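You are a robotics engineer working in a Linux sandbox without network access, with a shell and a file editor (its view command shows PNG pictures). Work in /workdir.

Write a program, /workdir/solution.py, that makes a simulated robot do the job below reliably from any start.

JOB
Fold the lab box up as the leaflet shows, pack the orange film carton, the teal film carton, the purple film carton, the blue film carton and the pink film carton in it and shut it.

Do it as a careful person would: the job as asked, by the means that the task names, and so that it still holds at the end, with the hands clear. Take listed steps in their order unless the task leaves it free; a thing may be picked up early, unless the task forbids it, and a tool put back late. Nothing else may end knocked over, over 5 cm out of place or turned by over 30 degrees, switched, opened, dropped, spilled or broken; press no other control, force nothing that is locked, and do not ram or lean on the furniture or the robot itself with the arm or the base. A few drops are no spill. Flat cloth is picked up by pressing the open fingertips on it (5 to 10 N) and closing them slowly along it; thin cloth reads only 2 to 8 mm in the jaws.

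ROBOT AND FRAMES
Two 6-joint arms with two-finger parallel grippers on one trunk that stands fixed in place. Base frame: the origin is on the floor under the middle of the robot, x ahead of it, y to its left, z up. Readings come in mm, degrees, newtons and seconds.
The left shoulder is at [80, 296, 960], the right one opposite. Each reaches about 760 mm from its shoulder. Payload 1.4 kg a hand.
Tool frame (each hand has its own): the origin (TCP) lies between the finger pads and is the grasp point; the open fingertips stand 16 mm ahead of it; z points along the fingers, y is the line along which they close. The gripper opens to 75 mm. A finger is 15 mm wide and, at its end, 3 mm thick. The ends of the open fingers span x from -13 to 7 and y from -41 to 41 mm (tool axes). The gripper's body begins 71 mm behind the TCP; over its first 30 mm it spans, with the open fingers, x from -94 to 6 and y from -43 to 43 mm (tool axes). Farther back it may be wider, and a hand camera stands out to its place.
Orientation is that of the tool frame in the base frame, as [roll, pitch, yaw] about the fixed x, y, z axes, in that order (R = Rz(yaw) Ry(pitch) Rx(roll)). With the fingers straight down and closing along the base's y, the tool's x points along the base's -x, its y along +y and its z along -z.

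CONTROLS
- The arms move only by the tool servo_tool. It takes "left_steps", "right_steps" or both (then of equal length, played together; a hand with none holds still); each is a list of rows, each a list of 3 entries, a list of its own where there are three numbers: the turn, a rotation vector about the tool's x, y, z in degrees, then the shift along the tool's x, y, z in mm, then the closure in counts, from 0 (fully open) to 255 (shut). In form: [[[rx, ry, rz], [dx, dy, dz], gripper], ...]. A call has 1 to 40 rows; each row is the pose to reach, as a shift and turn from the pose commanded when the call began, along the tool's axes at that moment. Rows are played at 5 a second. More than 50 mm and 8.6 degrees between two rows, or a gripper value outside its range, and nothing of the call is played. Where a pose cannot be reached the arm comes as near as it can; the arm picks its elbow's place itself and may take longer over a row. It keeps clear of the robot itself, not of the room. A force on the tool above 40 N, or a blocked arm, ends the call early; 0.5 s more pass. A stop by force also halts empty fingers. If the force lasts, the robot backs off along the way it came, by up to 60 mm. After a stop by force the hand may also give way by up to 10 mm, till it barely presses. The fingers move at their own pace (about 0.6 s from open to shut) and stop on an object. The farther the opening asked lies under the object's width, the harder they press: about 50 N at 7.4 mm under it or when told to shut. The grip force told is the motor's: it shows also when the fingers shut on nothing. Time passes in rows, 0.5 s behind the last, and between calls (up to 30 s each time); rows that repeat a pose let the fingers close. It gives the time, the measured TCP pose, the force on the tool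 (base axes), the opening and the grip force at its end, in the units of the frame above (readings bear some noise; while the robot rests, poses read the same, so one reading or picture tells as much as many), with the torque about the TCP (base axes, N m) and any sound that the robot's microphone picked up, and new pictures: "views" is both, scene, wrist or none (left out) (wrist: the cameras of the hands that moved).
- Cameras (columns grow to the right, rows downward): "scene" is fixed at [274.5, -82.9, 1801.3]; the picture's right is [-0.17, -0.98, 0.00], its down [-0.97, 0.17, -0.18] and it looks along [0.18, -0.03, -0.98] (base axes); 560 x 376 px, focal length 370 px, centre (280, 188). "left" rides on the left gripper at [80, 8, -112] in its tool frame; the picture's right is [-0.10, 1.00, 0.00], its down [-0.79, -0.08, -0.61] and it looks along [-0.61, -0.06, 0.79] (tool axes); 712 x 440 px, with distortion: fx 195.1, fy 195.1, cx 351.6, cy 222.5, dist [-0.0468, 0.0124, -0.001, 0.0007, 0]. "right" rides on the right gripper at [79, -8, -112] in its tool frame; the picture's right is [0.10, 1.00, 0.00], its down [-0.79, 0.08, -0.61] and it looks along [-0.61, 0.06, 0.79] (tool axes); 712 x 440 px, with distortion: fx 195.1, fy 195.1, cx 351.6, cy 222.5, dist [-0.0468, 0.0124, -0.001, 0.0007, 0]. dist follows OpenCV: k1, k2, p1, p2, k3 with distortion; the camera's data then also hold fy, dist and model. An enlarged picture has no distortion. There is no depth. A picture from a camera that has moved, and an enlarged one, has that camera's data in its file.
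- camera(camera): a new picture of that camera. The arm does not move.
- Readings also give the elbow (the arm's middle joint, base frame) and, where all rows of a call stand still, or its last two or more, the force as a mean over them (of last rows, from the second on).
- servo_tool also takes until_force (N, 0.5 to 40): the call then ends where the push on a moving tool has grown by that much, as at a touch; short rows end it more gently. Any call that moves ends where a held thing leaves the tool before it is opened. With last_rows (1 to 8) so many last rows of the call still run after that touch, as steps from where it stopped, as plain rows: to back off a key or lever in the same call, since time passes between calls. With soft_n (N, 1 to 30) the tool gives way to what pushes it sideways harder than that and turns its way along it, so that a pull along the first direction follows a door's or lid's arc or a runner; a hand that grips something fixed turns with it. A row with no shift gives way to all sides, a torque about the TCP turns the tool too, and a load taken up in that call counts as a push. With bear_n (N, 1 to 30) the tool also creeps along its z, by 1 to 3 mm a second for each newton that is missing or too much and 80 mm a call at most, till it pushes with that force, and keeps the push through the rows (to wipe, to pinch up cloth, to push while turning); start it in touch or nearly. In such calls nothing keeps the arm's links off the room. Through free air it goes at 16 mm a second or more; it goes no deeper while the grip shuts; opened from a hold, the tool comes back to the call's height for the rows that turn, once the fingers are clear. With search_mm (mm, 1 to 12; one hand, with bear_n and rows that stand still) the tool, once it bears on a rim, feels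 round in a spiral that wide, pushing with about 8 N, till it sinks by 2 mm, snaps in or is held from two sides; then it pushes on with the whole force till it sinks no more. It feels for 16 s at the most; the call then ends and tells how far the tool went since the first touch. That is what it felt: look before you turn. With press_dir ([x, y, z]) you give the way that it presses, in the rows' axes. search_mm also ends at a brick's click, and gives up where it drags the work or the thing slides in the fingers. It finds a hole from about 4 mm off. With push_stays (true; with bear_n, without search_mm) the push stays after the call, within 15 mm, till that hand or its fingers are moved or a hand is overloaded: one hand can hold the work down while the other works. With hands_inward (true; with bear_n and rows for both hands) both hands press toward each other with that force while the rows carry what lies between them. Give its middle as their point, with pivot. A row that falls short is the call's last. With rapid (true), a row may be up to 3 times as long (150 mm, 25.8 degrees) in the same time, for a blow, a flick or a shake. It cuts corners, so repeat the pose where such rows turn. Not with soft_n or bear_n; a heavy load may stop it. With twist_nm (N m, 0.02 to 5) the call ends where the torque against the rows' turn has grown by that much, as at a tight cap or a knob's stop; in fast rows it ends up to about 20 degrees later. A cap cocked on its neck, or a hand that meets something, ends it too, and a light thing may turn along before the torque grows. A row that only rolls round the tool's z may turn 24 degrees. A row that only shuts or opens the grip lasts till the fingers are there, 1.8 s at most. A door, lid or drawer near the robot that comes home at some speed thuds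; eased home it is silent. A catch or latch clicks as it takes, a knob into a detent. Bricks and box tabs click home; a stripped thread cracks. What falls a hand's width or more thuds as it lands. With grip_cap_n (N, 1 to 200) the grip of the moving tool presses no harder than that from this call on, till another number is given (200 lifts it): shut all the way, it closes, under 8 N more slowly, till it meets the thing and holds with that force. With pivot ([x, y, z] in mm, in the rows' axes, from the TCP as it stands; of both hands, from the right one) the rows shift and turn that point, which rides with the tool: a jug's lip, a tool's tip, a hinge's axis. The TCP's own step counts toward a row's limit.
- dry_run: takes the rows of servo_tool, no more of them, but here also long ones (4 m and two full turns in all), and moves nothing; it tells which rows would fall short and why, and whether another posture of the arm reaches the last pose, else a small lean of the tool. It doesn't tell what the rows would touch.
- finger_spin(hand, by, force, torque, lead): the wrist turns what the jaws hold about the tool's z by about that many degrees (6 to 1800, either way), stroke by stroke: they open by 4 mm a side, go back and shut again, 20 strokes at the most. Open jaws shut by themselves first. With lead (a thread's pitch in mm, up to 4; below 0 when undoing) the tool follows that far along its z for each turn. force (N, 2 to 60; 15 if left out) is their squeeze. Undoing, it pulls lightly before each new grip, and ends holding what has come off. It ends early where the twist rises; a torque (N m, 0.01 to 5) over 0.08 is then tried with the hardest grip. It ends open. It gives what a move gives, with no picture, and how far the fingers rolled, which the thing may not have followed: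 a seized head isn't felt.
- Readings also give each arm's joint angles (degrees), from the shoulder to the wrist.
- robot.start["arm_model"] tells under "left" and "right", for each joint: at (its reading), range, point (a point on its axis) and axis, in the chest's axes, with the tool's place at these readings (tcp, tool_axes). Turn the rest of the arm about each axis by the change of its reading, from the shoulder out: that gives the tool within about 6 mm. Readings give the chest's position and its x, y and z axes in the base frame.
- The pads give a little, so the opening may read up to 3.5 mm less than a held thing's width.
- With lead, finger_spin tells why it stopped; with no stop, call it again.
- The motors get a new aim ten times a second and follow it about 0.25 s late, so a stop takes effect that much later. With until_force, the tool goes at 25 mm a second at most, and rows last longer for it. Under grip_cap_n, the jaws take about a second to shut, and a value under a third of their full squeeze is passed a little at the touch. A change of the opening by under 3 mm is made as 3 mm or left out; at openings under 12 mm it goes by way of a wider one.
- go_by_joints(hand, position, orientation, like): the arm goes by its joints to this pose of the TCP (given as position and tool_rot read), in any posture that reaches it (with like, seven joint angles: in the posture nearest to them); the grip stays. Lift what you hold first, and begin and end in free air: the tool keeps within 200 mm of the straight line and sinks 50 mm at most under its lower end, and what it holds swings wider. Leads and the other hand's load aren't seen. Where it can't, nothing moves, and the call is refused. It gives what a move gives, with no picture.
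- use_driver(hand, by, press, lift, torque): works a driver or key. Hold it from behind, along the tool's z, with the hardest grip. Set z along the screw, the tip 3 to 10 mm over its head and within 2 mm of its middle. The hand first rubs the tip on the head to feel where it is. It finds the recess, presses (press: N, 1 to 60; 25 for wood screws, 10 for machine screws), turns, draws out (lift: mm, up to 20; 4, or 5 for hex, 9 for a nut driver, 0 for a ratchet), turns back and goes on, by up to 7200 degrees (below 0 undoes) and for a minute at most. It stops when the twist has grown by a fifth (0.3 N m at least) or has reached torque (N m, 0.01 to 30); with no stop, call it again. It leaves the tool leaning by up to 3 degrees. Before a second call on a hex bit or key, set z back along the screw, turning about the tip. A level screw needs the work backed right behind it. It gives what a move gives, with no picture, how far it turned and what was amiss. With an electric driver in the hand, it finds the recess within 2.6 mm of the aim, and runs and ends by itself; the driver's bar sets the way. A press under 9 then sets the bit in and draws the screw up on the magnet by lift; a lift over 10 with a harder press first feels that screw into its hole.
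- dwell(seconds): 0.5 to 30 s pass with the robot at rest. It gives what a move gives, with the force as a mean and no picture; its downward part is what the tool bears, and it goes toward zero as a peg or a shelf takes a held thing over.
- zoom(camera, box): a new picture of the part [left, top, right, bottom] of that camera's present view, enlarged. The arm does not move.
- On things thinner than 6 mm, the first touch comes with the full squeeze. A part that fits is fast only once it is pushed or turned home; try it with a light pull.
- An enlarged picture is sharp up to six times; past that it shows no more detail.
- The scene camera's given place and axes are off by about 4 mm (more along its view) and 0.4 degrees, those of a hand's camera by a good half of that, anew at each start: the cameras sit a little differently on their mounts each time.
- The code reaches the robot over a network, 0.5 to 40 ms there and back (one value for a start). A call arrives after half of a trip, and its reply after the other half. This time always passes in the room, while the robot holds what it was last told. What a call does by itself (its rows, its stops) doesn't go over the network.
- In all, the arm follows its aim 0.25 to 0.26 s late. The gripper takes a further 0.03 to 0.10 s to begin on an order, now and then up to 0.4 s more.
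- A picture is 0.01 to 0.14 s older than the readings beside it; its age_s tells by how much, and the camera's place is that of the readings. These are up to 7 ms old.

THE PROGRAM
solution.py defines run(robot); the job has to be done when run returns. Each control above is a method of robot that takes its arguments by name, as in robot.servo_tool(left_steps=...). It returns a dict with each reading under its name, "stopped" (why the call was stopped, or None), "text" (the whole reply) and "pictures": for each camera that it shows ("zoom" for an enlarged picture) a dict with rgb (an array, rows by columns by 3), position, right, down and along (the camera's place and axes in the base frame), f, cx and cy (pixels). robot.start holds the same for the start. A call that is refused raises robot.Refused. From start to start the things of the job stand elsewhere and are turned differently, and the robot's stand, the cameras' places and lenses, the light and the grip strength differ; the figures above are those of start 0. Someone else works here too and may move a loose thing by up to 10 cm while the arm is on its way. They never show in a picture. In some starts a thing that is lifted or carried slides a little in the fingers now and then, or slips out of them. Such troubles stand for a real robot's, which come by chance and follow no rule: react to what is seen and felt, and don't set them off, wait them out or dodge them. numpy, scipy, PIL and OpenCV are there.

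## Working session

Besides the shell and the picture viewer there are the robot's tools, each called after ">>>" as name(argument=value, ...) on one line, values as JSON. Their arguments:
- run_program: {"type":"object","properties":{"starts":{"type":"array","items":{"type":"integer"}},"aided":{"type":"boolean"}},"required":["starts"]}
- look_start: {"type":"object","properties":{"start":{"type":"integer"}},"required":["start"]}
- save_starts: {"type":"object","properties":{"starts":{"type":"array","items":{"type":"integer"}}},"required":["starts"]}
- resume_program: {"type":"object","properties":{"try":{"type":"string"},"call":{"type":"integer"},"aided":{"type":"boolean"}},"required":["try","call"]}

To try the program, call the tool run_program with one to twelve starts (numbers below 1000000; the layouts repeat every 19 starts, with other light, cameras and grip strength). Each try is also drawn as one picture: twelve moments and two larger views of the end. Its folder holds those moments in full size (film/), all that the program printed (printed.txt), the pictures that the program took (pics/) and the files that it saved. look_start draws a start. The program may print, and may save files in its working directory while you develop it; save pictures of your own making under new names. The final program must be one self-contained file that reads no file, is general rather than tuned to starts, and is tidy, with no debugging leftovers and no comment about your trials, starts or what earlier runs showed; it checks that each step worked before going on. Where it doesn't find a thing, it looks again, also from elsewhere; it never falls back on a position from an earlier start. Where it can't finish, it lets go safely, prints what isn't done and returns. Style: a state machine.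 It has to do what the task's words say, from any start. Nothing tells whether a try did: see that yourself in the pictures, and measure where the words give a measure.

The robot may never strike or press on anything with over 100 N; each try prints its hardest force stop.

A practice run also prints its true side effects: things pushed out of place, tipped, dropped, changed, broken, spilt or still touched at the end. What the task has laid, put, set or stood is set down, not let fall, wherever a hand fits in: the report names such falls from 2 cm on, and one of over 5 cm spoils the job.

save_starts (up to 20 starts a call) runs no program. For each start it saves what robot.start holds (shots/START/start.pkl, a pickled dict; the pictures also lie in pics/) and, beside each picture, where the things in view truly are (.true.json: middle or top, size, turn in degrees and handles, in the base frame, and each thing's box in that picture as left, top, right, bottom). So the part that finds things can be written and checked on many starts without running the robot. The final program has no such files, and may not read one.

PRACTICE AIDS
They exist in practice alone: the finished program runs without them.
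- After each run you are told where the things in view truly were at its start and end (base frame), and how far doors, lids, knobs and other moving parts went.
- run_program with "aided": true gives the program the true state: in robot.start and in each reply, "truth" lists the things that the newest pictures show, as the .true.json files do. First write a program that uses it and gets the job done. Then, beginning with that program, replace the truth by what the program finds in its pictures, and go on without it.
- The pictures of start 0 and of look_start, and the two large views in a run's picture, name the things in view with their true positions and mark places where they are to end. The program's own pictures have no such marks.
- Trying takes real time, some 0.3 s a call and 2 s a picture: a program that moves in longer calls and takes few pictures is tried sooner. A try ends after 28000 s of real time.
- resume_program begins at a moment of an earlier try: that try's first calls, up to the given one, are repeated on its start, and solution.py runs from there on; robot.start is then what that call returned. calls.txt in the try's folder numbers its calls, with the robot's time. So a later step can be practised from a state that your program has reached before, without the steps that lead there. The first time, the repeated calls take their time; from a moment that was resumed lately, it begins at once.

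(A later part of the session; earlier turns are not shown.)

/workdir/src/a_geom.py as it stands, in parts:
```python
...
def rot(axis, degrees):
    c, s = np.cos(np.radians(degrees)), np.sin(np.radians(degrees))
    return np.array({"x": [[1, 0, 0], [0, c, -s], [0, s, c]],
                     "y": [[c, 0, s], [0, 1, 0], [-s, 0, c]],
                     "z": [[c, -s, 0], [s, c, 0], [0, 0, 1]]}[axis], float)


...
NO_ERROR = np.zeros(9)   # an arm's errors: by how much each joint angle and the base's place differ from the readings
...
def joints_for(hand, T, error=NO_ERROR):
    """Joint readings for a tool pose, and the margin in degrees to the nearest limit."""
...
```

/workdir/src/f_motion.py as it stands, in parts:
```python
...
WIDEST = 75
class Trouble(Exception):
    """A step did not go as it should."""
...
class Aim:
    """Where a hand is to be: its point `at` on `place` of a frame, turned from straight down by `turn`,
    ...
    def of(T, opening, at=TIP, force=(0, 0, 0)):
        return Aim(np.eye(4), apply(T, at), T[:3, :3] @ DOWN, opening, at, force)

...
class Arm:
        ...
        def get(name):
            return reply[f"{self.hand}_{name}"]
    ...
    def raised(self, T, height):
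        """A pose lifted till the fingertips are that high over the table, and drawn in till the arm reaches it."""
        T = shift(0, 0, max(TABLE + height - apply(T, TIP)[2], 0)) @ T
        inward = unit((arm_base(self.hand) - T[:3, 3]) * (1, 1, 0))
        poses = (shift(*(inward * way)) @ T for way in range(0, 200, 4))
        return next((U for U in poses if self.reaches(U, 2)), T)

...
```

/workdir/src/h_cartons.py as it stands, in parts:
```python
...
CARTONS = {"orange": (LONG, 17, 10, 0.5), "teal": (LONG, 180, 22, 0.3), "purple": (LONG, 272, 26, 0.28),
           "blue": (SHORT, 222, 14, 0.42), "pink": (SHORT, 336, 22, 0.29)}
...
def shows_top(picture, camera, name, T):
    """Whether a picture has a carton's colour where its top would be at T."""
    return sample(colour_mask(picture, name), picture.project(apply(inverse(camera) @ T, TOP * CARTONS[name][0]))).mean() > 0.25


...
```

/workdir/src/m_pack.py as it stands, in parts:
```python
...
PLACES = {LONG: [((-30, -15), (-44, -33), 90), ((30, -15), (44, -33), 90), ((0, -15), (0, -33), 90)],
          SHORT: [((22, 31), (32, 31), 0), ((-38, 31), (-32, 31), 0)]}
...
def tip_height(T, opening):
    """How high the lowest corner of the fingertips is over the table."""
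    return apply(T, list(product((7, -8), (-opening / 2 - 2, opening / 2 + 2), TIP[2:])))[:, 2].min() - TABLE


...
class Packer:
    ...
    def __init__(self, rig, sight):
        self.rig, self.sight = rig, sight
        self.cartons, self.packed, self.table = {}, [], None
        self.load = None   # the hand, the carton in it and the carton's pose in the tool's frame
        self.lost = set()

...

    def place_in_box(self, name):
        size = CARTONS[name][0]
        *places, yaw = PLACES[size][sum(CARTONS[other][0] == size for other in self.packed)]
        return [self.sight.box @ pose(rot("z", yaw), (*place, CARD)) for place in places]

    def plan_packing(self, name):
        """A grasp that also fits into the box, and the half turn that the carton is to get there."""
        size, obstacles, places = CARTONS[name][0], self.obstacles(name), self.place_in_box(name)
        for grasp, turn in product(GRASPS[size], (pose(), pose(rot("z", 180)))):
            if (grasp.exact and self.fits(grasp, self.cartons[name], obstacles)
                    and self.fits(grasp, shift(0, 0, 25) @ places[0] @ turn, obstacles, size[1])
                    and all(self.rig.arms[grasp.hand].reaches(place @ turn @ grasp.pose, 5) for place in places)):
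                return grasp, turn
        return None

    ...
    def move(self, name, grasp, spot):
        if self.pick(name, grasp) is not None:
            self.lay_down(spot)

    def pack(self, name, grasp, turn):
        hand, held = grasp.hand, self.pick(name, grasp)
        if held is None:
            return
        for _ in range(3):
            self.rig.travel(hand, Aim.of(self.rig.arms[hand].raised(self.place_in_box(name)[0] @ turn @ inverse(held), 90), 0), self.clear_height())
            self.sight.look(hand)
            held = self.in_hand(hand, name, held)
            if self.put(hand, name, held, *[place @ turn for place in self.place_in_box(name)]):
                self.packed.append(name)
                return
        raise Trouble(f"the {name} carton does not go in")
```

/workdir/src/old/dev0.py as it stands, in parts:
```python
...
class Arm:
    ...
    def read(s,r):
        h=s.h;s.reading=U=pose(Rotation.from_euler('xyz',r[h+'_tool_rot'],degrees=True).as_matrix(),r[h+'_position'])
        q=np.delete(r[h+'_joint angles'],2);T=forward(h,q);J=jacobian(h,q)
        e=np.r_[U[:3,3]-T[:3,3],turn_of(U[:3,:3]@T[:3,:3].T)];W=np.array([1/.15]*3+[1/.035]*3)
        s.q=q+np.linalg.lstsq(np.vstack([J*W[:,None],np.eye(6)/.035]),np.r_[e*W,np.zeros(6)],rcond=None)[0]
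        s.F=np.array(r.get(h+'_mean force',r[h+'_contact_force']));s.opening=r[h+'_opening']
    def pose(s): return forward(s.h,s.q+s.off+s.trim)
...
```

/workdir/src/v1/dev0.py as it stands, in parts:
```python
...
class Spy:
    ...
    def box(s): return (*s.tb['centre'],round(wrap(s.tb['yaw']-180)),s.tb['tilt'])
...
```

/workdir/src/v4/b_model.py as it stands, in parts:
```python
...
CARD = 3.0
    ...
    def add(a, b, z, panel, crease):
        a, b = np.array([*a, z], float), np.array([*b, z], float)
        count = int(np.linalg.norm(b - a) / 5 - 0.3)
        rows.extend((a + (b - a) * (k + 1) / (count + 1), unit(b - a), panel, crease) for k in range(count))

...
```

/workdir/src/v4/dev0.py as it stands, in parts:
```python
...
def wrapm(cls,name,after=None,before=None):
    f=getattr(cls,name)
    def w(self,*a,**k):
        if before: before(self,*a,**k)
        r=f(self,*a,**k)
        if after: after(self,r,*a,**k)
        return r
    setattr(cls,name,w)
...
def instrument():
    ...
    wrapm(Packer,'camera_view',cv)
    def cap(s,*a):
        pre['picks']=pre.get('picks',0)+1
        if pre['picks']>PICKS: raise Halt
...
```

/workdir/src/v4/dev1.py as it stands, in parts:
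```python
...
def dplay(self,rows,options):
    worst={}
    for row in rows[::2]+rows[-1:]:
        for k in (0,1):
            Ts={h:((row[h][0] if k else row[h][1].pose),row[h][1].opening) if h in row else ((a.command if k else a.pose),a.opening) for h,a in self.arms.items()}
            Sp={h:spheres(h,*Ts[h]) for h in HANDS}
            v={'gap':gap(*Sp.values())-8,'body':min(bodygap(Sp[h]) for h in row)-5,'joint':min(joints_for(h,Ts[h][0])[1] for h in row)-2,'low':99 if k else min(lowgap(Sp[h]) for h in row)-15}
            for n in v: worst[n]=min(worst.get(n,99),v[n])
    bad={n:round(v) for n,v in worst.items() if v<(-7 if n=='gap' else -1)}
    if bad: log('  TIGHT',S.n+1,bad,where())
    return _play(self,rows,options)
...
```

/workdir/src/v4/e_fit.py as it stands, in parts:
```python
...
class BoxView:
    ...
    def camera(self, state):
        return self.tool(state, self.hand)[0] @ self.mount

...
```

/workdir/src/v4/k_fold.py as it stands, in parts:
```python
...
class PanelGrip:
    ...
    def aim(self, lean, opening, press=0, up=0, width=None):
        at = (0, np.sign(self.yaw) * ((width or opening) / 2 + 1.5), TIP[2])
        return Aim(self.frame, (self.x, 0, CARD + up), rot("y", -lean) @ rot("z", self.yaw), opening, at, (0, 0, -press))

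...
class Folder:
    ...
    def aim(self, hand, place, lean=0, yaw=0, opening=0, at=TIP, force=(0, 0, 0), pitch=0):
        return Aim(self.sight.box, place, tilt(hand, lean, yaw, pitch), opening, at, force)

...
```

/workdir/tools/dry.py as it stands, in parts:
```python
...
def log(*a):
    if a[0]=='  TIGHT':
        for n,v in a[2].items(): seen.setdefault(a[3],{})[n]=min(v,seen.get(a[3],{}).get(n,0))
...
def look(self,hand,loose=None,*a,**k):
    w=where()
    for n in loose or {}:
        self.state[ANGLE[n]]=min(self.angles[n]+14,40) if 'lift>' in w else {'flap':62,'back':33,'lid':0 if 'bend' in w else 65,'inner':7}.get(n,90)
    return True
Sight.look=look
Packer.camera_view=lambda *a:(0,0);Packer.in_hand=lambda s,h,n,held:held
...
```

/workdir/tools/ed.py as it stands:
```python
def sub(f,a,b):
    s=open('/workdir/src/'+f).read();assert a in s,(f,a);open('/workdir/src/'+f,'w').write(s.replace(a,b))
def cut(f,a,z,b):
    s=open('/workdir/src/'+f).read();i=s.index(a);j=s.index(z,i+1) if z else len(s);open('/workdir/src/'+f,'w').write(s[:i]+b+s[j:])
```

```bash
cd /workdir && python3 - <<'E'
exec(open('/workdir/tools/ed.py').read())
sub('m_pack.py','''        self.cartons, self.packed, self.table = {}, [], None
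''','''        self.cartons, self.table = {}, None
        self.packed = {}   # for each carton in the box, its entry of PLACES
''')
cut('m_pack.py','    def place_in_box','    def plan_packing','''    def next_place(self, name):
        return next(place for place in PLACES[CARTONS[name][0]] if place not in self.packed.values())

    def place_in_box(self, name):
        *places, yaw = self.packed.get(name) or self.next_place(name)
        return [self.sight.box @ pose(rot("z", yaw), (*place, CARD)) for place in places]

''')
sub('m_pack.py','''                self.packed.append(name)
                return
        raise Trouble(f"the {name} carton does not go in")''','''                self.packed[name] = self.next_place(name)
                return self.check_box(hand)
        raise Trouble(f"the {name} carton does not go in")

    def check_box(self, hand):
        """Look into the box. A carton that is not in its place there counts as lost."""
        self.rig.move(hand, Aim.of(self.rig.arms[hand].raised(self.rig.arms[hand].aim.pose, 100), WIDEST))
        view = self.sight.look(hand)
        for name in list(self.packed) if view else ():
            self.cartons[name] = self.place_in_box(name)[1]
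            if not shows_top(view.picture, view.camera(self.sight.state), name, self.cartons[name]):
                del self.packed[name]
                self.lost.add(name)''')
sub('dev0.py','''    def cap(s,*a):''','''    wrapm(Packer,'search',None,lambda s,n:n and log(' search',*n))
    def sj(s,h,o,rows=4,**k):
        if k.get('grip_cap_n')==8: log(' -> z%.0f,%.0f'%(tip_height(s.arms[h].aim.pose,s.arms[h].opening),(s.arms[h].pose-s.arms[h].aim.pose)[2,3]))
    wrapm(Rig,'set_jaws',None,sj)
    def cap(s,*a):''')
E
timeout 550 python3 tools/dry.py part 5 2>&1 | tail -3; sed -n 140,345p src/k_fold.py
```

```text
  File "<string>", line 248, in pack
  File "<string>", line 257, in check_box
AttributeError: 'bool' object has no attribute 'picture'
            self.rig.set_jaws("left", 35)
        raise Trouble("the tray could not be moved")

    def lift(self, hand, name, least=30):
        """Work a flat panel up, stroke by stroke, till a fingertip fits under it."""
        length, along, yaw = self.FLAT[name.split()[-1]]
        for _ in range(7):
            if self.angle(name) > least:
                return
            frame, outward = self.crease(name, along)
            PanelGrip(self.rig, hand, frame, length, wrap(yaw - outward)).stroke(max(self.angle(name), 0))
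            self.inspect(hand, name, {name: about(self.angle(name), 6, 30)})
        raise Trouble(f"the {name} does not come up")

    def lay_over(self, name, top):
        """Get the right hand under a lifted panel and lay it over to `top` degrees for a while."""
        length, (along, *posture, press) = self.FLAT[name.split()[-1]][0], self.LAYING[name]
        frame, outward = self.crease(name, along)
        turn = rot("z", -outward) @ tilt("right", *posture)

        def low(x, z, push=0):
            return Aim(frame, (x, 0, z), turn, 0, force=(-push, 0, 0))

        def on(angle, push=0, up=0):
            place = rot("y", -angle) @ (length - 10, 0, -1.5) + (4 * np.sin(np.radians(angle)), 0, 1.5 + up)
            return Aim(frame, place, turn, 0, force=rot("y", -angle) @ (0, 0, push))

        edge = length * np.cos(np.radians(min(self.angle(name), 80)))
        self.rig.travel("right", low(edge + 20, 60))
        under = [low(edge + 20, 8), low(edge + 6, 8, 2), low(length * 0.55, 16, 4)]
        self.rig.move("right", *(under if self.angle(name) < 60 else [on(50)]),
                      *[on(angle, np.interp(angle, (110, 140), (3, press))) for angle in np.linspace(80, top, 14)], pace=5)
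        self.rig.wait(12)
        self.rig.move("right", on(top - 10), on(top * 0.75), on(top * 0.6, up=3), on(top * 0.45, up=3),
                      on(top * 0.3, up=15), pace=8)
        self.inspect("right", name, {name: (self.angle(name) - 10, 115), **{ear: (-45, 4) for ear in carried_by(name)[1:]}})

    def set_crease(self, name, least, top, bend):
        """A crease keeps about two thirds of its fold: bend(name, top) ever farther till it rests at `least` or more."""
        for _ in range(4):
            before = self.angle(name)
            if before >= least:
                return
            bend(name, top)
            if self.angle(name) > least - 30:
                top += np.clip((least + 3 - self.angle(name)) / 0.65, 5, 18)
            if least - 6 < self.angle(name) < before + 1:
                return
        if self.angle(name) < least - 6:
            raise Trouble(f"the {name} springs back to {self.angle(name):.0f} degrees")

    def swing_ear(self, name, top):
        """Push an ear round to `top` degrees for a while."""
        side, hand = PANELS[name][0], "left" if "front" in name else "right"
        spot = np.sign(PANELS[name][3][0]) * (110, EAR_Y + 38)

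        def on(angle, push=0, up=0):
            ear = panel_poses({side: self.angle(side), name: angle})[name]
            return self.aim(hand, apply(ear, (*spot, 0)) + (0, 0, up), 15, 65, 0, (7, 0, 16), ear[:3, 2] * push)

        first = self.angle(name) - 45
        self.rig.travel(hand, on(first, up=45))
        self.rig.move(hand, *[on(angle, max(angle, 0) / 60 * (angle > first)) for angle in np.linspace(first, top, 14)], pace=12)
        self.rig.wait(9)
        self.rig.move(hand, *[on(angle) for angle in np.linspace(top, 40, 8)], pace=15)
        self.inspect(hand, "tray", {side: about(self.angle(side), 24, 12), name: (first + 35, 116)})

    def nudge_side(self, name, top):
        """Push a side that has sagged outward a little past upright."""
        def at(x, z=36):
            return self.aim("left", (np.sign(PANELS[name][1][0]) * x, 30, z), 25, 70)

        pushed = at(HALF_X + 3 - 36 * np.tan(np.radians(min(top, 120) - 90)))
        self.rig.travel("left", at(115, 70))
        self.rig.move("left", at(115), pushed, pushed, at(105), pace=7)
        self.inspect("left", "tray", {name: (60, 105)})

    def persist(self, hand, aims, pace=4, **options):
        """A panel that snaps away from a finger stops both arms; then both take their work up again."""
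        other = other_hand(hand)
        holding = self.rig.arms[other].aim
        try:
            self.rig.move(hand, *aims, pace=pace, **options)
        except Trouble:
            self.rig.move_together({hand: aims[-1:], other: [holding]}, pace=4)

    def roll_front(self):
        """Raise the front wall, fold its inner half over the ears and clasp the two lightly.
        The hand ends tipped aside, which leaves room for the other one."""
        def rolling(y, z, lean, opening, inward, down):
            return self.aim("left", (-55, y, z), lean, 0, opening, (0, -opening / 2, 16), (0, -inward, -down),
                            pitch=np.interp(lean, (0, 28), (24, 5)))

        from_flat = [(192, 2, 45, 0, 0, 1), (165, 2, 45, 0, 1, 1), (146, 35, 45, 0, 1, -1), (124, 66, 35, 0, 2, -1),
                     (84, 80, 28, 42, 2, 0), (58, 71, 28, 42, 2, 4)]
        sprung_back = [(98, 64, 45, 72, 0, 0), (72, 66, 45, 70, 1, 0), (55, 75, 45, 66, 2, 0), (52, 66, 32, 48, 2, 3)]
        way = np.array((from_flat if self.angle("front") < 20 else sprung_back) + [
            (47, 54, 24, 42, 0, 8), (46, 36, 12, 40, -1, 8), (50, 24, 0, 32, -2, 6), (58, 24, 0, 22, 0, 4)], float)
        self.rig.travel("left", rolling(*way[0] + (0, 28, 0, 0, 0, -way[0, 5])))
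        self.sight.expect({"front": 45, "rim": 30, "inner": 72}, 10)
        for a, b in zip(way, way[1:]):
            count = int(max(np.linalg.norm((b - a)[:2]) / 6, abs(b - a)[3] / 4, 1))
            self.persist("left", [rolling(*point) for point in np.linspace(a, b, count + 1)])
        self.persist("left", [rolling(71, 27, 0, 0, 0, 0)] * 7, grip_cap_n=14)

    def press_tabs(self, clicks):
        """Press on the rim with the right hand till the tabs are heard, which makes more than so many clicks.
        The left one squeezes the wall, which brings the tabs over their slots, and lets go, so that they can sink."""
        def over(y, z, lean=56, down=0):
            return Aim(self.sight.box, (50, y, z), rot("z", 13) @ tilt("right", lean, 20), 0, (-8, -3.5, 16), (0, 0, -down))

        def clasp(opening, cap):
            self.persist("left", [Aim.of(clasping, opening)] * 8, grip_cap_n=cap)

        clasping = self.rig.arms["left"].aim.pose
        self.persist("right", [Aim.of(self.rig.arms["right"].aim.pose, 0), self.aim("right", (10, -65, 70), 36, -70),
                               over(-30, 90, 45), over(20, 85)], pace=15)
        self.sight.expect({"front": 90, "rim": 45, "inner": 130, "far front ear": 90, "near front ear": 90})
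        self.sight.look("right")
        self.sight.expect({"front": 45, "rim": 30, "inner": 72}, 10)
        for y, lean in ((83, 62), (78, 65), (88, 65)):
            self.persist("right", [over(y, 75), over(y, 62), over(y, 53, down=2), *[over(y, 53, lean, 24)] * 5], pace=6)
            for _ in range(3):
                clasp(14, 200)
                if self.rig.clicks > clicks:
                    break
                clasp(0, 22)
            self.persist("right", [over(y, 53), over(y, 80)], pace=6)
            if self.rig.clicks > clicks:
                break
        self.persist("right", [over(-30, 100, 45)], pace=15)
        clasp(40, 200)

    def bend_back_wall(self, name, top):
        """Pinch the near wing, lift the lid by it and stand the back wall up for a while."""
        def wing(back, lid, opening, up=0, push=0):
            frame = self.sight.box @ panel_poses({"back": back, "lid": lid - back})["lid"]
            return Aim(frame, (-76, -185, 15 + up), tilt("right", 48, -90), opening, force=rot("x", lid - back) @ (0, 0, push))

        back, lid = self.angle("back"), self.angle("back") + self.angle("lid")
        self.hold("left", (35, 15, CARD), 38, -45, 28)
        self.rig.travel("right", wing(back, lid, 24, up=55))
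        self.rig.move("right", wing(back, lid, 24), *[wing(back, lid, 0)] * 4, pace=10)
        if not 1 < self.rig.arms["right"].opening < 8:
            raise Trouble("the wing was missed")
        self.rig.move("right", *[wing(back, angle, 0) for angle in np.linspace(lid, 60, 7)], pace=8)
        self.rig.move("right", *[wing(angle, 60, 0, push=5) for angle in np.linspace(back, min(top, 100), 7)[1:]], pace=5)
        self.rig.wait(10)
        self.rig.move("right", wing(70, 60, 0), wing(45, 60, 0), pace=6)
        self.rig.rest("left")
        self.rig.move("right", *[wing(45, 60, 24)] * 3, wing(45, 60, 24, up=40), pace=10)
        self.rig.move("right", Aim.of(shift(-35, 0, 0) @ self.rig.arms["right"].aim.pose, 24),
                      self.aim("right", (-110, -230, 160), 10, -60))
        self.rig.rest("right", OVER_LID)
        self.sight.expect({"lid": 0}, 1)
        self.inspect("left", "lid", {"back": (0, 70)})

    def on_lid(self, back, lid, lean, opening, push=0, pull=0, off=0):
        """The right hand with its upper fingertip on the lid; the lower one backs the back wall up."""
        panel = panel_poses({"back": back, "lid": lid})["lid"]
        return self.aim("right", apply(panel, (0, -184.3, -1 - off)), lean, 0, opening, (0, opening / 2 + 1.5, 16),
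                        panel[:3, :3] @ (0, -pull, push))

    def bring_lid_over(self):
        """Swing the lid up and over till it stands ajar. Returns the lid angle at which the right hand aims."""
        self.hold("left", (0, 68, 49), 45, 0, 18)
        self.rig.travel("right", self.aim("right", (0, -310, 100), 50), OVER_LID)
        self.rig.move("right", self.aim("right", (0, -275, 55), 55), self.on_lid(self.angle("back"), 0, 55, 0, off=15), pace=15)
        way = np.array([(55, 8, 55, 0, 0, 0), (80, 18, 50, 40, 1, 0), (90, 30, 45, 74, 2, 1), (90, 45, 42, 74, 4, 2),
                        (90, 60, 39, 74, 5, 1)], float)
        self.rig.move("right", *[self.on_lid(*point) for a, b in zip(way, way[1:]) for point in np.linspace(a, b, 9)], pace=6)
        self.rig.move("left", self.aim("left", (0, 68, 49), 45), self.aim("left", (0, 72, 62), 45),
                      self.aim("left", (0, 115, 75), 35), pace=10)
        self.rig.travel("left", self.aim("left", (0, 125, 85), 35))
        self.sight.expect({"back": 90})
        aimed = 60
        for _ in range(5):
            if not self.sight.look("left", {"lid": (30, 85), "flap": (20, 100)}):
                raise Trouble("the lid is not to be seen")
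            if self.angle("lid") > 62:
                break
            aimed += 0.8 * (65 - self.angle("lid"))
            self.rig.move("right", self.on_lid(90, aimed, 39, 74, 5, 1), pace=4)
        self.rig.move("right", self.on_lid(90, aimed, 39, 74))
        return aimed

    def tuck_flap(self, aimed):
        """Bend the flap in with a fingertip and lower the lid till the flap is behind the front wall."""
        def tip(y, z):
            return self.aim("left", (0, y, z), 25, 0, 50, (0, 25, 16))

        def on_flap(lid, flap, push=0):
            panel = panel_poses({"back": 90, "lid": lid, "flap": flap})["flap"]
            return self.aim("left", apply(panel, (0, -293, -2)), 25, 0, 50, (0, 25, 16), panel[:3, 2] * push)

        lid = self.angle("lid")
        self.rig.move("left", tip(150, 95), tip(120, 125))
        self.rig.move("left", on_flap(lid, self.angle("flap") - 38), on_flap(lid, 40), on_flap(lid, 70), on_flap(lid, 90, 2), on_flap(lid, 115, 4), pace=3)
        self.rig.move_together({"left": [on_flap(79, 115, 4)], "right": [self.on_lid(90, aimed + 80 - lid, 37, 74, 3, 1)]}, pace=3)
        self.rig.move("left", tip(66, 58), tip(100, 80), tip(150, 90), pace=6)

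    def press_lid(self):
        self.rig.move("right", self.on_lid(90, 90, 28, 74, 7), pace=3)
        self.rig.wait(10)
        self.rig.move("right", self.on_lid(90, 90, 28, 74), self.on_lid(90, 90, 20, 74, off=10),
                      self.on_lid(90, 90, 20, 74, off=80), pace=5)
```

```bash
cd /workdir && sed -i 's/^Sight.look=look$/Sight.look=look;Packer.check_box=lambda *a:0/' tools/dry.py && timeout 550 python3 tools/dry.py part 5 2>&1 | head -1; python3 - <<'E'
exec(open('/workdir/tools/ed.py').read())
sub('dev1.py',"min(joints_for(h,Ts[h][0])[1] for h in row)-2","min(joints_for(h,Ts[h][0],NO_ERROR if k else self.arms[h].error)[1] for h in row)-2")
E
./mk 'FATAL=False;PICKS=22'
```

```text
5 te:r15[ 424 -316  -90] pu:l0[460 284 -75] bl:r0[ 484 -304  -90] pi:r0[ 340 -304    0] or:l15[544 116  75] te:r27[ 532 -220  -90] | OR:l0 TE:r0 PU:l0 BL:r0 PI:r0 2s
```

>>> run_program(starts=[2,4,19,7,8,11], aided=true)

```text
start 2: the program ran to its end; ended at 1961 s after 907 calls; force stops 1, the hardest at 40 N; side effects: none; picture: runs/107_start2/film.png
truly, at the start (base frame, mm): lab box middle [422.0, -67.0, 741.0], turned 167.0 degrees; orange film carton middle [570.0, 229.0, 754.0], turned -51.0 degrees; lab box inside top [422.0, -68.0, 743.0], turned 167.0 degrees; teal film carton middle [655.0, 147.0, 754.0], turned 85.0 degrees; purple film carton middle [631.0, 19.0, 754.0], turned 16.0 degrees; blue film carton middle [611.0, -170.0, 758.0], turned -50.0 degrees; pink film carton middle [720.0, -283.0, 758.0], turned -173.0 degrees; green-dotted cap middle [320.0, 485.0, 746.0], turned 90.0 degrees; green-taped lens middle [415.0, 515.0, 773.0], turned -105.0 degrees; grey lens cup middle [320.0, 575.0, 750.0], turned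 90.0 degrees; yellow-dotted cap middle [415.0, 425.0, 746.0], turned 90.0 degrees; blue-taped lens middle [415.0, 610.0, 769.0], turned -80.0 degrees; lab box lid flap middle [358.0, -347.0, 741.0], turned to 0.0 degrees (shut 90.0, open 0.0); white-taped lens middle [515.0, 515.0, 776.0], turned -95.0 degrees; blue-dotted cap middle [510.0, 425.0, 746.0], turned 90.0 degrees; lab box right lid wing middle [285.0, -240.0, 741.0], turned to 0.0 degrees (shut 90.0, open 0.0)
truly, at the end (base frame, mm): lab box middle [350.0, 24.0, 741.0], turned -178.0 degrees; lab box inside top [350.0, 23.0, 743.0], turned -178.0 degrees; yellow-dotted cap middle [415.0, 425.0, 746.0], turned 90.0 degrees; lab box wall top middle [347.0, 98.0, 790.0], turned to 77.2 degrees (shut 90.0, open 0.0); lab box front wall middle [347.0, 101.0, 766.0], turned to 89.6 degrees (shut 90.0, open 0.0); lab box inner wall middle [348.0, 94.0, 767.0], turned to 101.8 degrees (shut 90.0, open 0.0); green-taped lens middle [415.0, 515.0, 773.0], turned -105.0 degrees; blue-dotted cap middle [510.0, 425.0, 746.0], turned 90.0 degrees; lab box back wall middle [353.0, -53.0, 766.0], turned to 87.6 degrees (shut 90.0, open 0.0); lab box left back ear middle [407.0, -47.0, 765.0], turned to 89.4 degrees (shut 90.0, open 0.0); lab box lid middle [350.0, 17.0, 786.0], turned to 95.1 degrees (shut 90.0, open 0.0); lab box right side middle [268.0, 21.0, 766.0], turned to 89.7 degrees (shut 90.0, open 0.0); white-taped lens middle [515.0, 515.0, 776.0], turned -95.0 degrees; grey lens cup middle [320.0, 575.0, 750.0], turned 90.0 degrees; lab box right lid wing middle [273.0, 17.0, 768.0], turned to 89.2 degrees (shut 90.0, open 0.0); lab box left side middle [431.0, 27.0, 766.0], turned to 90.1 degrees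 (shut 90.0, open 0.0)
truly, parts that move: lab box lid flap turns from 90 (shut) to 0 (open) degrees: 0 at the start, 0 to 111.7 on the way, 84.6 at the end; lab box right lid wing turns from 90 (shut) to 0 (open) degrees: 0 at the start, 0 to 153.6 on the way, 89.2 at the end; lab box right front ear turns from 90 (shut) to 0 (open) degrees: -0 at the start, -23.4 to 142.1 on the way, 89.6 at the end; lab box inner wall turns from 90 (shut) to 0 (open) degrees: 0 at the start, 0 to 138.8 on the way, 101.8 at the end; lab box lid turns from 90 (shut) to 0 (open) degrees: 0 at the start, -23.2 to 95.1 on the way, 95.1 at the end; lab box right back ear turns from 90 (shut) to 0 (open) degrees: 0 at the start, -23.4 to 152.5 on the way, 89.7 at the end; lab box back wall turns from 90 (shut) to 0 (open) degrees: -0 at the start, -0.1 to 90.5 on the way, 87.6 at the end; lab box left lid wing turns from 90 (shut) to 0 (open) degrees: 0 at the start, 0 to 172 on the way, 102.3 at the end
The box is folded, packed and shut.

start 4: the program ran to its end; ended at 637 s after 353 calls; force stops 0; side effects: none; picture: runs/107_start4/film.png
truly, at the start (base frame, mm): lab box middle [332.0, 152.0, 741.0], turned -179.0 degrees; orange film carton middle [531.0, 87.0, 754.0], turned 21.0 degrees; lab box inside top [332.0, 151.0, 743.0], turned -179.0 degrees; teal film carton middle [627.0, 211.0, 754.0], turned -11.0 degrees; purple film carton middle [522.0, 15.0, 754.0], turned -11.0 degrees; blue film carton middle [504.0, -87.0, 758.0], turned -10.0 degrees; pink film carton middle [524.0, -216.0, 758.0], turned 40.0 degrees; lab box right side middle [226.0, 151.0, 741.0], turned to -0.0 degrees (shut 90.0, open 0.0); lab box back wall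 middle [333.0, 52.0, 741.0], turned to -0.0 degrees (shut 90.0, open 0.0); lab box right back ear middle [228.0, 51.0, 741.0], turned to 0.0 degrees (shut 90.0, open 0.0); lab box front wall middle [331.0, 253.0, 741.0], turned to -0.0 degrees (shut 90.0, open 0.0); lab box left side middle [437.0, 154.0, 741.0], turned to -0.0 degrees (shut 90.0, open 0.0); lab box right front ear middle [225.0, 253.0, 741.0], turned to -0.0 degrees (shut 90.0, open 0.0); lab box wall top middle [330.0, 280.0, 741.0], turned to -0.0 degrees (shut 90.0, open 0.0); lab box left back ear middle [438.0, 53.0, 741.0], turned to 0.0 degrees (shut 90.0, open 0.0); lab box inner wall middle [330.0, 307.0, 741.0], turned to 0.0 degrees (shut 90.0, open 0.0)
truly, at the end (base frame, mm): lab box middle [322.0, 44.0, 742.0], turned 180.0 degrees; orange film carton middle [533.0, 115.0, 754.0], turned -90.0 degrees; lab box inside top [322.0, 42.0, 743.0], turned 180.0 degrees; teal film carton middle [443.0, 376.0, 754.0], turned -61.0 degrees; purple film carton middle [486.0, 296.0, 754.0], turned -75.0 degrees; blue film carton middle [550.0, -126.0, 758.0], turned -89.0 degrees; pink film carton middle [549.0, -223.0, 758.0], turned -91.0 degrees; lab box lid flap middle [321.0, -243.0, 742.0], turned to 0.0 degrees (shut 90.0, open 0.0); lab box inner wall middle [322.0, 199.0, 742.0], turned to -0.0 degrees (shut 90.0, open 0.0); lab box wall top middle [322.0, 172.0, 742.0], turned to 0.0 degrees (shut 90.0, open 0.0); lab box lid middle [321.0, -152.0, 742.0], turned to -0.0 degrees (shut 90.0, open 0.0); lab box front wall middle [322.0, 145.0, 742.0], turned to 0.3 degrees (shut 90.0, open 0.0); yellow-dotted cap middle [315.0, 475.0, 746.0], turned 90.0 degrees; lab box left front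 ear middle [423.0, 146.0, 755.0], turned to 0.3 degrees (shut 90.0, open 0.0); lab box right lid wing middle [226.0, -155.0, 742.0], turned to 0.1 degrees (shut 90.0, open 0.0); lab box left lid wing middle [417.0, -155.0, 742.0], turned to 0.2 degrees (shut 90.0, open 0.0)
truly, parts that move: lab box right side turns from 90 (shut) to 0 (open) degrees: -0 at the start, -0 to -0 on the way, 0 at the end; lab box back wall turns from 90 (shut) to 0 (open) degrees: -0 at the start, -0 to 0.1 on the way, -0 at the end; lab box right back ear turns from 90 (shut) to 0 (open) degrees: 0 at the start, 0 to 0.1 on the way, 0.1 at the end; lab box front wall turns from 90 (shut) to 0 (open) degrees: -0 at the start, -0 to 0.4 on the way, 0.3 at the end; lab box left side turns from 90 (shut) to 0 (open) degrees: -0 at the start, -0 to 61.9 on the way, 34.1 at the end; lab box right front ear turns from 90 (shut) to 0 (open) degrees: -0 at the start, -0 to -0 on the way, 0 at the end; lab box wall top turns from 90 (shut) to 0 (open) degrees: -0 at the start, -0 to 0.1 on the way, 0 at the end; lab box left back ear turns from 90 (shut) to 0 (open) degrees: 0 at the start, 0 to 0.6 on the way, 0.5 at the end
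Not done: 'lift sides' and all that follows it, because stopped in row 11 (left hand): the arm was blocked (arm near the robot's body); the commanded pose is now the measured one.

start 19: the program ran to its end; ended at 845 s after 599 calls; force stops 0; side effects: none; picture: runs/107_start19/film.png
truly, at the start (base frame, mm): lab box middle [394.0, 88.0, 741.0], turned 159.0 degrees; orange film carton middle [564.0, 309.0, 754.0], turned -103.0 degrees; lab box inside top [393.0, 86.0, 743.0], turned 159.0 degrees; teal film carton middle [631.0, 189.0, 754.0], turned -91.0 degrees; purple film carton middle [604.0, 58.0, 754.0], turned 5.0 degrees; blue film carton middle [562.0, -58.0, 758.0], turned 20.0 degrees; pink film carton middle [727.0, -180.0, 758.0], turned 44.0 degrees; lab box lid middle [323.0, -95.0, 741.0], turned to -0.0 degrees (shut 90.0, open 0.0); lab box right front ear middle [333.0, 222.0, 741.0], turned to -0.0 degrees (shut 90.0, open 0.0); lab box front wall middle [431.0, 182.0, 741.0], turned to -0.0 degrees (shut 90.0, open 0.0); lab box wall top middle [441.0, 207.0, 741.0], turned to -0.0 degrees (shut 90.0, open 0.0); lab box lid flap middle [290.0, -180.0, 741.0], turned to 0.0 degrees (shut 90.0, open 0.0); lab box inner wall middle [450.0, 232.0, 741.0], turned to 0.0 degrees (shut 90.0, open 0.0); lab box right lid wing middle [233.0, -63.0, 741.0], turned to 0.0 degrees (shut 90.0, open 0.0); lab box left lid wing middle [410.0, -132.0, 741.0], turned to 0.0 degrees (shut 90.0, open 0.0); lab box back wall middle [357.0, -6.0, 741.0], turned to -0.0 degrees (shut 90.0, open 0.0)
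truly, at the end (base frame, mm): lab box middle [394.0, 88.0, 741.0], turned 159.0 degrees; orange film carton middle [564.0, 309.0, 754.0], turned -103.0 degrees; lab box inside top [393.0, 86.0, 743.0], turned 159.0 degrees; teal film carton middle [269.0, 420.0, 754.0], turned 90.0 degrees; purple film carton middle [354.0, 407.0, 754.0], turned -29.0 degrees; blue film carton middle [541.0, -140.0, 758.0], turned -75.0 degrees; pink film carton middle [729.0, -183.0, 758.0], turned 42.0 degrees; lab box left back ear middle [456.0, -44.0, 741.0], turned to 0.0 degrees (shut 90.0, open 0.0); lab box left lid wing middle [410.0, -132.0, 741.0], turned to 0.0 degrees (shut 90.0, open 0.0); lab box back wall middle [357.0, -6.0, 741.0], turned to -0.0 degrees (shut 90.0, open 0.0); lab box right front ear middle [333.0, 222.0, 741.0], turned to -0.0 degrees (shut 90.0, open 0.0); lab box lid middle [323.0, -95.0, 741.0], turned to -0.0 degrees (shut 90.0, open 0.0); lab box left side middle [493.0, 49.0, 741.0], turned to -0.0 degrees (shut 90.0, open 0.0); lab box inner wall middle [450.0, 232.0, 741.0], turned to 0.0 degrees (shut 90.0, open 0.0); lab box wall top middle [441.0, 207.0, 741.0], turned to -0.0 degrees (shut 90.0, open 0.0); lab box front wall middle [431.0, 182.0, 741.0], turned to -0.0 degrees (shut 90.0, open 0.0)
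truly, parts that move: lab box lid turns from 90 (shut) to 0 (open) degrees: -0 at the start, -0 to -0 on the way, -0 at the end; lab box right front ear turns from 90 (shut) to 0 (open) degrees: -0 at the start, -0 to -0 on the way, -0 at the end; lab box front wall turns from 90 (shut) to 0 (open) degrees: -0 at the start, -0 to -0 on the way, -0 at the end; lab box wall top turns from 90 (shut) to 0 (open) degrees: -0 at the start, -0 to -0 on the way, -0 at the end; lab box lid flap turns from 90 (shut) to 0 (open) degrees: 0 at the start, 0 to 0 on the way, 0 at the end; lab box inner wall turns from 90 (shut) to 0 (open) degrees: 0 at the start, 0 to 0 on the way, 0 at the end; lab box right lid wing turns from 90 (shut) to 0 (open) degrees: 0 at the start, 0 to 0 on the way, 0 at the end; lab box left lid wing turns from 90 (shut) to 0 (open) degrees: 0 at the start, 0 to 0 on the way, 0 at the end

start 7: the program ran to its end; ended at 1806 s after 795 calls; force stops 0; side effects: none; picture: runs/107_start7/film.png
truly, at the start (base frame, mm): lab box middle [327.0, 110.0, 741.0], turned -168.0 degrees; orange film carton middle [585.0, 394.0, 754.0], turned 154.0 degrees; lab box inside top [327.0, 109.0, 743.0], turned -168.0 degrees; teal film carton middle [626.0, 60.0, 754.0], turned -79.0 degrees; purple film carton middle [541.0, 175.0, 754.0], turned 90.0 degrees; blue film carton middle [546.0, 16.0, 758.0], turned -84.0 degrees; pink film carton middle [519.0, 98.0, 758.0], turned 169.0 degrees; lab box lid middle [369.0, -81.0, 741.0], turned to 0.0 degrees (shut 90.0, open 0.0); lab box inner wall middle [293.0, 262.0, 741.0], turned to 0.0 degrees (shut 90.0, open 0.0); lab box right lid wing middle [276.0, -105.0, 741.0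], turned to 0.0 degrees (shut 90.0, open 0.0); lab box wall top middle [299.0, 236.0, 741.0], turned to -0.0 degrees (shut 90.0, open 0.0); lab box left front ear middle [408.0, 233.0, 741.0], turned to -0.0 degrees (shut 90.0, open 0.0); lab box front wall middle [305.0, 209.0, 741.0], turned to -0.0 degrees (shut 90.0, open 0.0); lab box back wall middle [348.0, 12.0, 741.0], turned to -0.0 degrees (shut 90.0, open 0.0); lab box right back ear middle [245.0, -10.0, 741.0], turned to 0.0 degrees (shut 90.0, open 0.0); lab box lid flap middle [388.0, -170.0, 741.0], turned to 0.0 degrees (shut 90.0, open 0.0)
truly, at the end (base frame, mm): lab box middle [350.0, 28.0, 742.0], turned -178.0 degrees; orange film carton middle [344.0, 467.0, 754.0], turned 135.0 degrees; lab box inside top [350.0, 26.0, 743.0], turned -178.0 degrees; teal film carton middle [467.0, 282.0, 754.0], turned -76.0 degrees; purple film carton middle [541.0, 175.0, 754.0], turned 90.0 degrees; blue film carton middle [544.0, -171.0, 758.0], turned 105.0 degrees; pink film carton middle [328.0, 392.0, 758.0], turned -179.0 degrees; lab box lid flap middle [358.0, -247.0, 760.0], turned to 67.0 degrees (shut 90.0, open 0.0); lab box right lid wing middle [283.0, -173.0, 759.0], turned to 103.5 degrees (shut 90.0, open 0.0); lab box lid middle [356.0, -168.0, 741.0], turned to 0.1 degrees (shut 90.0, open 0.0); lab box left lid wing middle [428.0, -169.0, 759.0], turned to 103.4 degrees (shut 90.0, open 0.0); lab box wall top middle [348.0, 102.0, 789.0], turned to 94.1 degrees (shut 90.0, open 0.0); lab box front wall middle [348.0, 105.0, 766.0], turned to 89.4 degrees (shut 90.0, open 0.0); lab box inner wall middle [349.0, 98.0, 765.0], turned to 85.0 degrees (shut 90.0, open 0.0); lab box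 back wall middle [353.0, -73.0, 742.0], turned to -0.2 degrees (shut 90.0, open 0.0); lab box right back ear middle [298.0, -46.0, 766.0], turned to 91.2 degrees (shut 90.0, open 0.0)
truly, parts that move: lab box lid turns from 90 (shut) to 0 (open) degrees: 0 at the start, -0.1 to 0.3 on the way, 0.1 at the end; lab box inner wall turns from 90 (shut) to 0 (open) degrees: 0 at the start, 0 to 138.9 on the way, 85 at the end; lab box right lid wing turns from 90 (shut) to 0 (open) degrees: 0 at the start, 0 to 172 on the way, 103.5 at the end; lab box wall top turns from 90 (shut) to 0 (open) degrees: -0 at the start, -0.4 to 95 on the way, 94.1 at the end; lab box left front ear turns from 90 (shut) to 0 (open) degrees: -0 at the start, -46 to 139.7 on the way, 89.6 at the end; lab box front wall turns from 90 (shut) to 0 (open) degrees: -0 at the start, -0.1 to 90.6 on the way, 89.4 at the end; lab box back wall turns from 90 (shut) to 0 (open) degrees: -0 at the start, -0.2 to 2.2 on the way, -0.2 at the end; lab box right back ear turns from 90 (shut) to 0 (open) degrees: 0 at the start, -27.9 to 153.9 on the way, 91.2 at the end
Not done: 'raise back wall' and all that follows it, because the wing was missed.

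start 8: the program ran to its end; ended at 2339 s after 1230 calls; force stops 6, the hardest at 58 N; side effects: none; picture: runs/107_start8/film.png
truly, at the start (base frame, mm): lab box middle [332.0, 26.0, 741.0], turned 173.0 degrees; orange film carton middle [370.0, 309.0, 754.0], turned 34.0 degrees; lab box inside top [331.0, 25.0, 743.0], turned 173.0 degrees; teal film carton middle [511.0, 356.0, 754.0], turned -177.0 degrees; purple film carton middle [538.0, 54.0, 754.0], turned -69.0 degrees; blue film carton middle [502.0, -155.0, 758.0], turned -170.0 degrees; pink film carton middle [510.0, -221.0, 758.0], turned 180.0 degrees; lab box wall top middle [348.0, 154.0, 741.0], turned to -0.0 degrees (shut 90.0, open 0.0); lab box front wall middle [345.0, 126.0, 741.0], turned to -0.0 degrees (shut 90.0, open 0.0); lab box right front ear middle [240.0, 142.0, 741.0], turned to -0.0 degrees (shut 90.0, open 0.0); lab box inner wall middle [352.0, 180.0, 741.0], turned to 0.0 degrees (shut 90.0, open 0.0); lab box right side middle [227.0, 40.0, 741.0], turned to -0.0 degrees (shut 90.0, open 0.0); lab box left front ear middle [449.0, 115.0, 741.0], turned to -0.0 degrees (shut 90.0, open 0.0); lab box lid flap middle [295.0, -258.0, 741.0], turned to 0.0 degrees (shut 90.0, open 0.0); lab box left side middle [436.0, 13.0, 741.0], turned to -0.0 degrees (shut 90.0, open 0.0); lab box back wall middle [319.0, -73.0, 741.0], turned to -0.0 degrees (shut 90.0, open 0.0)
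truly, at the end (base frame, mm): lab box middle [348.0, 24.0, 741.0], turned -179.0 degrees; orange film carton middle [303.0, -6.0, 757.0], turned -92.0 degrees; lab box inside top [348.0, 22.0, 743.0], turned -179.0 degrees; teal film carton middle [394.0, -10.0, 757.0], turned 91.0 degrees; purple film carton middle [348.0, -3.0, 757.0], turned -92.0 degrees; blue film carton middle [384.0, 55.0, 761.0], turned -180.0 degrees; pink film carton middle [550.0, -216.0, 758.0], turned 87.0 degrees; lab box lid flap middle [351.0, -218.0, 858.0], turned to 57.9 degrees (shut 90.0, open 0.0); lab box right lid wing middle [273.0, -150.0, 820.0], turned to 90.2 degrees (shut 90.0, open 0.0); lab box lid middle [350.0, -155.0, 803.0], turned to -2.1 degrees (shut 90.0, open 0.0); lab box left lid wing middle [423.0, -148.0, 820.0], turned to 103.1 degrees (shut 90.0, open 0.0); lab box wall top middle [347.0, 98.0, 790.0], turned to 89.8 degrees (shut 90.0, open 0.0); lab box front wall middle [347.0, 101.0, 766.0], turned to 89.4 degrees (shut 90.0, open 0.0); lab box right front ear middle [295.0, 97.0, 766.0], turned to 89.6 degrees (shut 90.0, open 0.0); lab box inner wall middle [347.0, 94.0, 766.0], turned to 89.4 degrees (shut 90.0, open 0.0); lab box back wall middle [349.0, -73.0, 754.0], turned to 32.0 degrees (shut 90.0, open 0.0)
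truly, parts that move: lab box wall top turns from 90 (shut) to 0 (open) degrees: -0 at the start, -0.4 to 91 on the way, 89.8 at the end; lab box front wall turns from 90 (shut) to 0 (open) degrees: -0 at the start, -0.1 to 90.6 on the way, 89.4 at the end; lab box right front ear turns from 90 (shut) to 0 (open) degrees: -0 at the start, -21.3 to 142.9 on the way, 89.6 at the end; lab box inner wall turns from 90 (shut) to 0 (open) degrees: 0 at the start, 0 to 125.2 on the way, 89.4 at the end; lab box right side turns from 90 (shut) to 0 (open) degrees: -0 at the start, -0 to 143.7 on the way, 89.2 at the end; lab box left front ear turns from 90 (shut) to 0 (open) degrees: -0 at the start, -31.7 to 136.4 on the way, 89.6 at the end; lab box lid flap turns from 90 (shut) to 0 (open) degrees: 0 at the start, 0 to 99.6 on the way, 57.9 at the end; lab box left side turns from 90 (shut) to 0 (open) degrees: -0 at the start, -0 to 147.6 on the way, 89.2 at the end
Not done: 'pack' and all that follows it, because the pink carton does not go in.

start 11: the program ran to its end; ended at 441 s after 262 calls; force stops 0; side effects: none; picture: runs/107_start11/film.png
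truly, at the start (base frame, mm): lab box middle [339.0, 134.0, 741.0], turned 163.0 degrees; orange film carton middle [676.0, 296.0, 754.0], turned -43.0 degrees; lab box inside top [338.0, 132.0, 743.0], turned 163.0 degrees; teal film carton middle [559.0, 257.0, 754.0], turned -35.0 degrees; purple film carton middle [563.0, 90.0, 754.0], turned 139.0 degrees; blue film carton middle [486.0, -100.0, 758.0], turned -145.0 degrees; pink film carton middle [454.0, -192.0, 758.0], turned 140.0 degrees; lab box lid middle [281.0, -54.0, 741.0], turned to 0.0 degrees (shut 90.0, open 0.0); lab box right lid wing middle [189.0, -28.0, 741.0], turned to 0.0 degrees (shut 90.0, open 0.0); lab box lid flap middle [254.0, -140.0, 741.0], turned to 0.0 degrees (shut 90.0, open 0.0); lab box back wall middle [309.0, 38.0, 741.0], turned to -0.0 degrees (shut 90.0, open 0.0); lab box left lid wing middle [371.0, -84.0, 741.0], turned to 0.0 degrees (shut 90.0, open 0.0); lab box right back ear middle [208.0, 69.0, 741.0], turned to 0.0 degrees (shut 90.0, open 0.0); lab box left back ear middle [410.0, 7.0, 741.0], turned to 0.0 degrees (shut 90.0, open 0.0); lab box right side middle [238.0, 165.0, 741.0], turned to -0.0 degrees (shut 90.0, open 0.0); lab box right front ear middle [268.0, 263.0, 741.0], turned to -0.0 degrees (shut 90.0, open 0.0)
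truly, at the end (base frame, mm): lab box middle [340.0, 48.0, 742.0], turned 178.0 degrees; orange film carton middle [676.0, 296.0, 754.0], turned -43.0 degrees; lab box inside top [340.0, 46.0, 743.0], turned 178.0 degrees; teal film carton middle [291.0, 406.0, 754.0], turned -30.0 degrees; purple film carton middle [375.0, 413.0, 754.0], turned 105.0 degrees; blue film carton middle [544.0, -138.0, 758.0], turned 90.0 degrees; pink film carton middle [547.0, -222.0, 758.0], turned 90.0 degrees; lab box lid flap middle [332.0, -239.0, 742.0], turned to 0.0 degrees (shut 90.0, open 0.0); lab box inner wall middle [345.0, 203.0, 742.0], turned to -0.0 degrees (shut 90.0, open 0.0); lab box wall top middle [344.0, 176.0, 742.0], turned to 0.1 degrees (shut 90.0, open 0.0); lab box front wall middle [343.0, 149.0, 742.0], turned to 0.0 degrees (shut 90.0, open 0.0); lab box lid middle [335.0, -148.0, 742.0], turned to 0.0 degrees (shut 90.0, open 0.0); lab box right front ear middle [238.0, 153.0, 742.0], turned to 0.0 degrees (shut 90.0, open 0.0); lab box right lid wing middle [239.0, -149.0, 742.0], turned to 0.1 degrees (shut 90.0, open 0.0); lab box left front ear middle [445.0, 147.0, 754.0], turned to 0.0 degrees (shut 90.0, open 0.0); lab box left lid wing middle [430.0, -154.0, 742.0], turned to 0.1 degrees (shut 90.0, open 0.0)
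truly, parts that move: lab box lid turns from 90 (shut) to 0 (open) degrees: 0 at the start, 0 to 0 on the way, 0 at the end; lab box right lid wing turns from 90 (shut) to 0 (open) degrees: 0 at the start, 0 to 0.1 on the way, 0.1 at the end; lab box lid flap turns from 90 (shut) to 0 (open) degrees: 0 at the start, 0 to 0 on the way, 0 at the end; lab box back wall turns from 90 (shut) to 0 (open) degrees: -0 at the start, -0 to -0 on the way, -0 at the end; lab box left lid wing turns from 90 (shut) to 0 (open) degrees: 0 at the start, 0 to 0.1 on the way, 0.1 at the end; lab box right back ear turns from 90 (shut) to 0 (open) degrees: 0 at the start, 0 to 0 on the way, 0 at the end; lab box left back ear turns from 90 (shut) to 0 (open) degrees: 0 at the start, 0 to 0 on the way, 0 at the end; lab box right side turns from 90 (shut) to 0 (open) degrees: -0 at the start, -0 to -0 on the way, 0 at the end
Not done: 'lift sides' and all that follows it, because stopped in row 12 (left hand): the arm was blocked (arm near the robot's body); the commanded pose is now the measured one.
```

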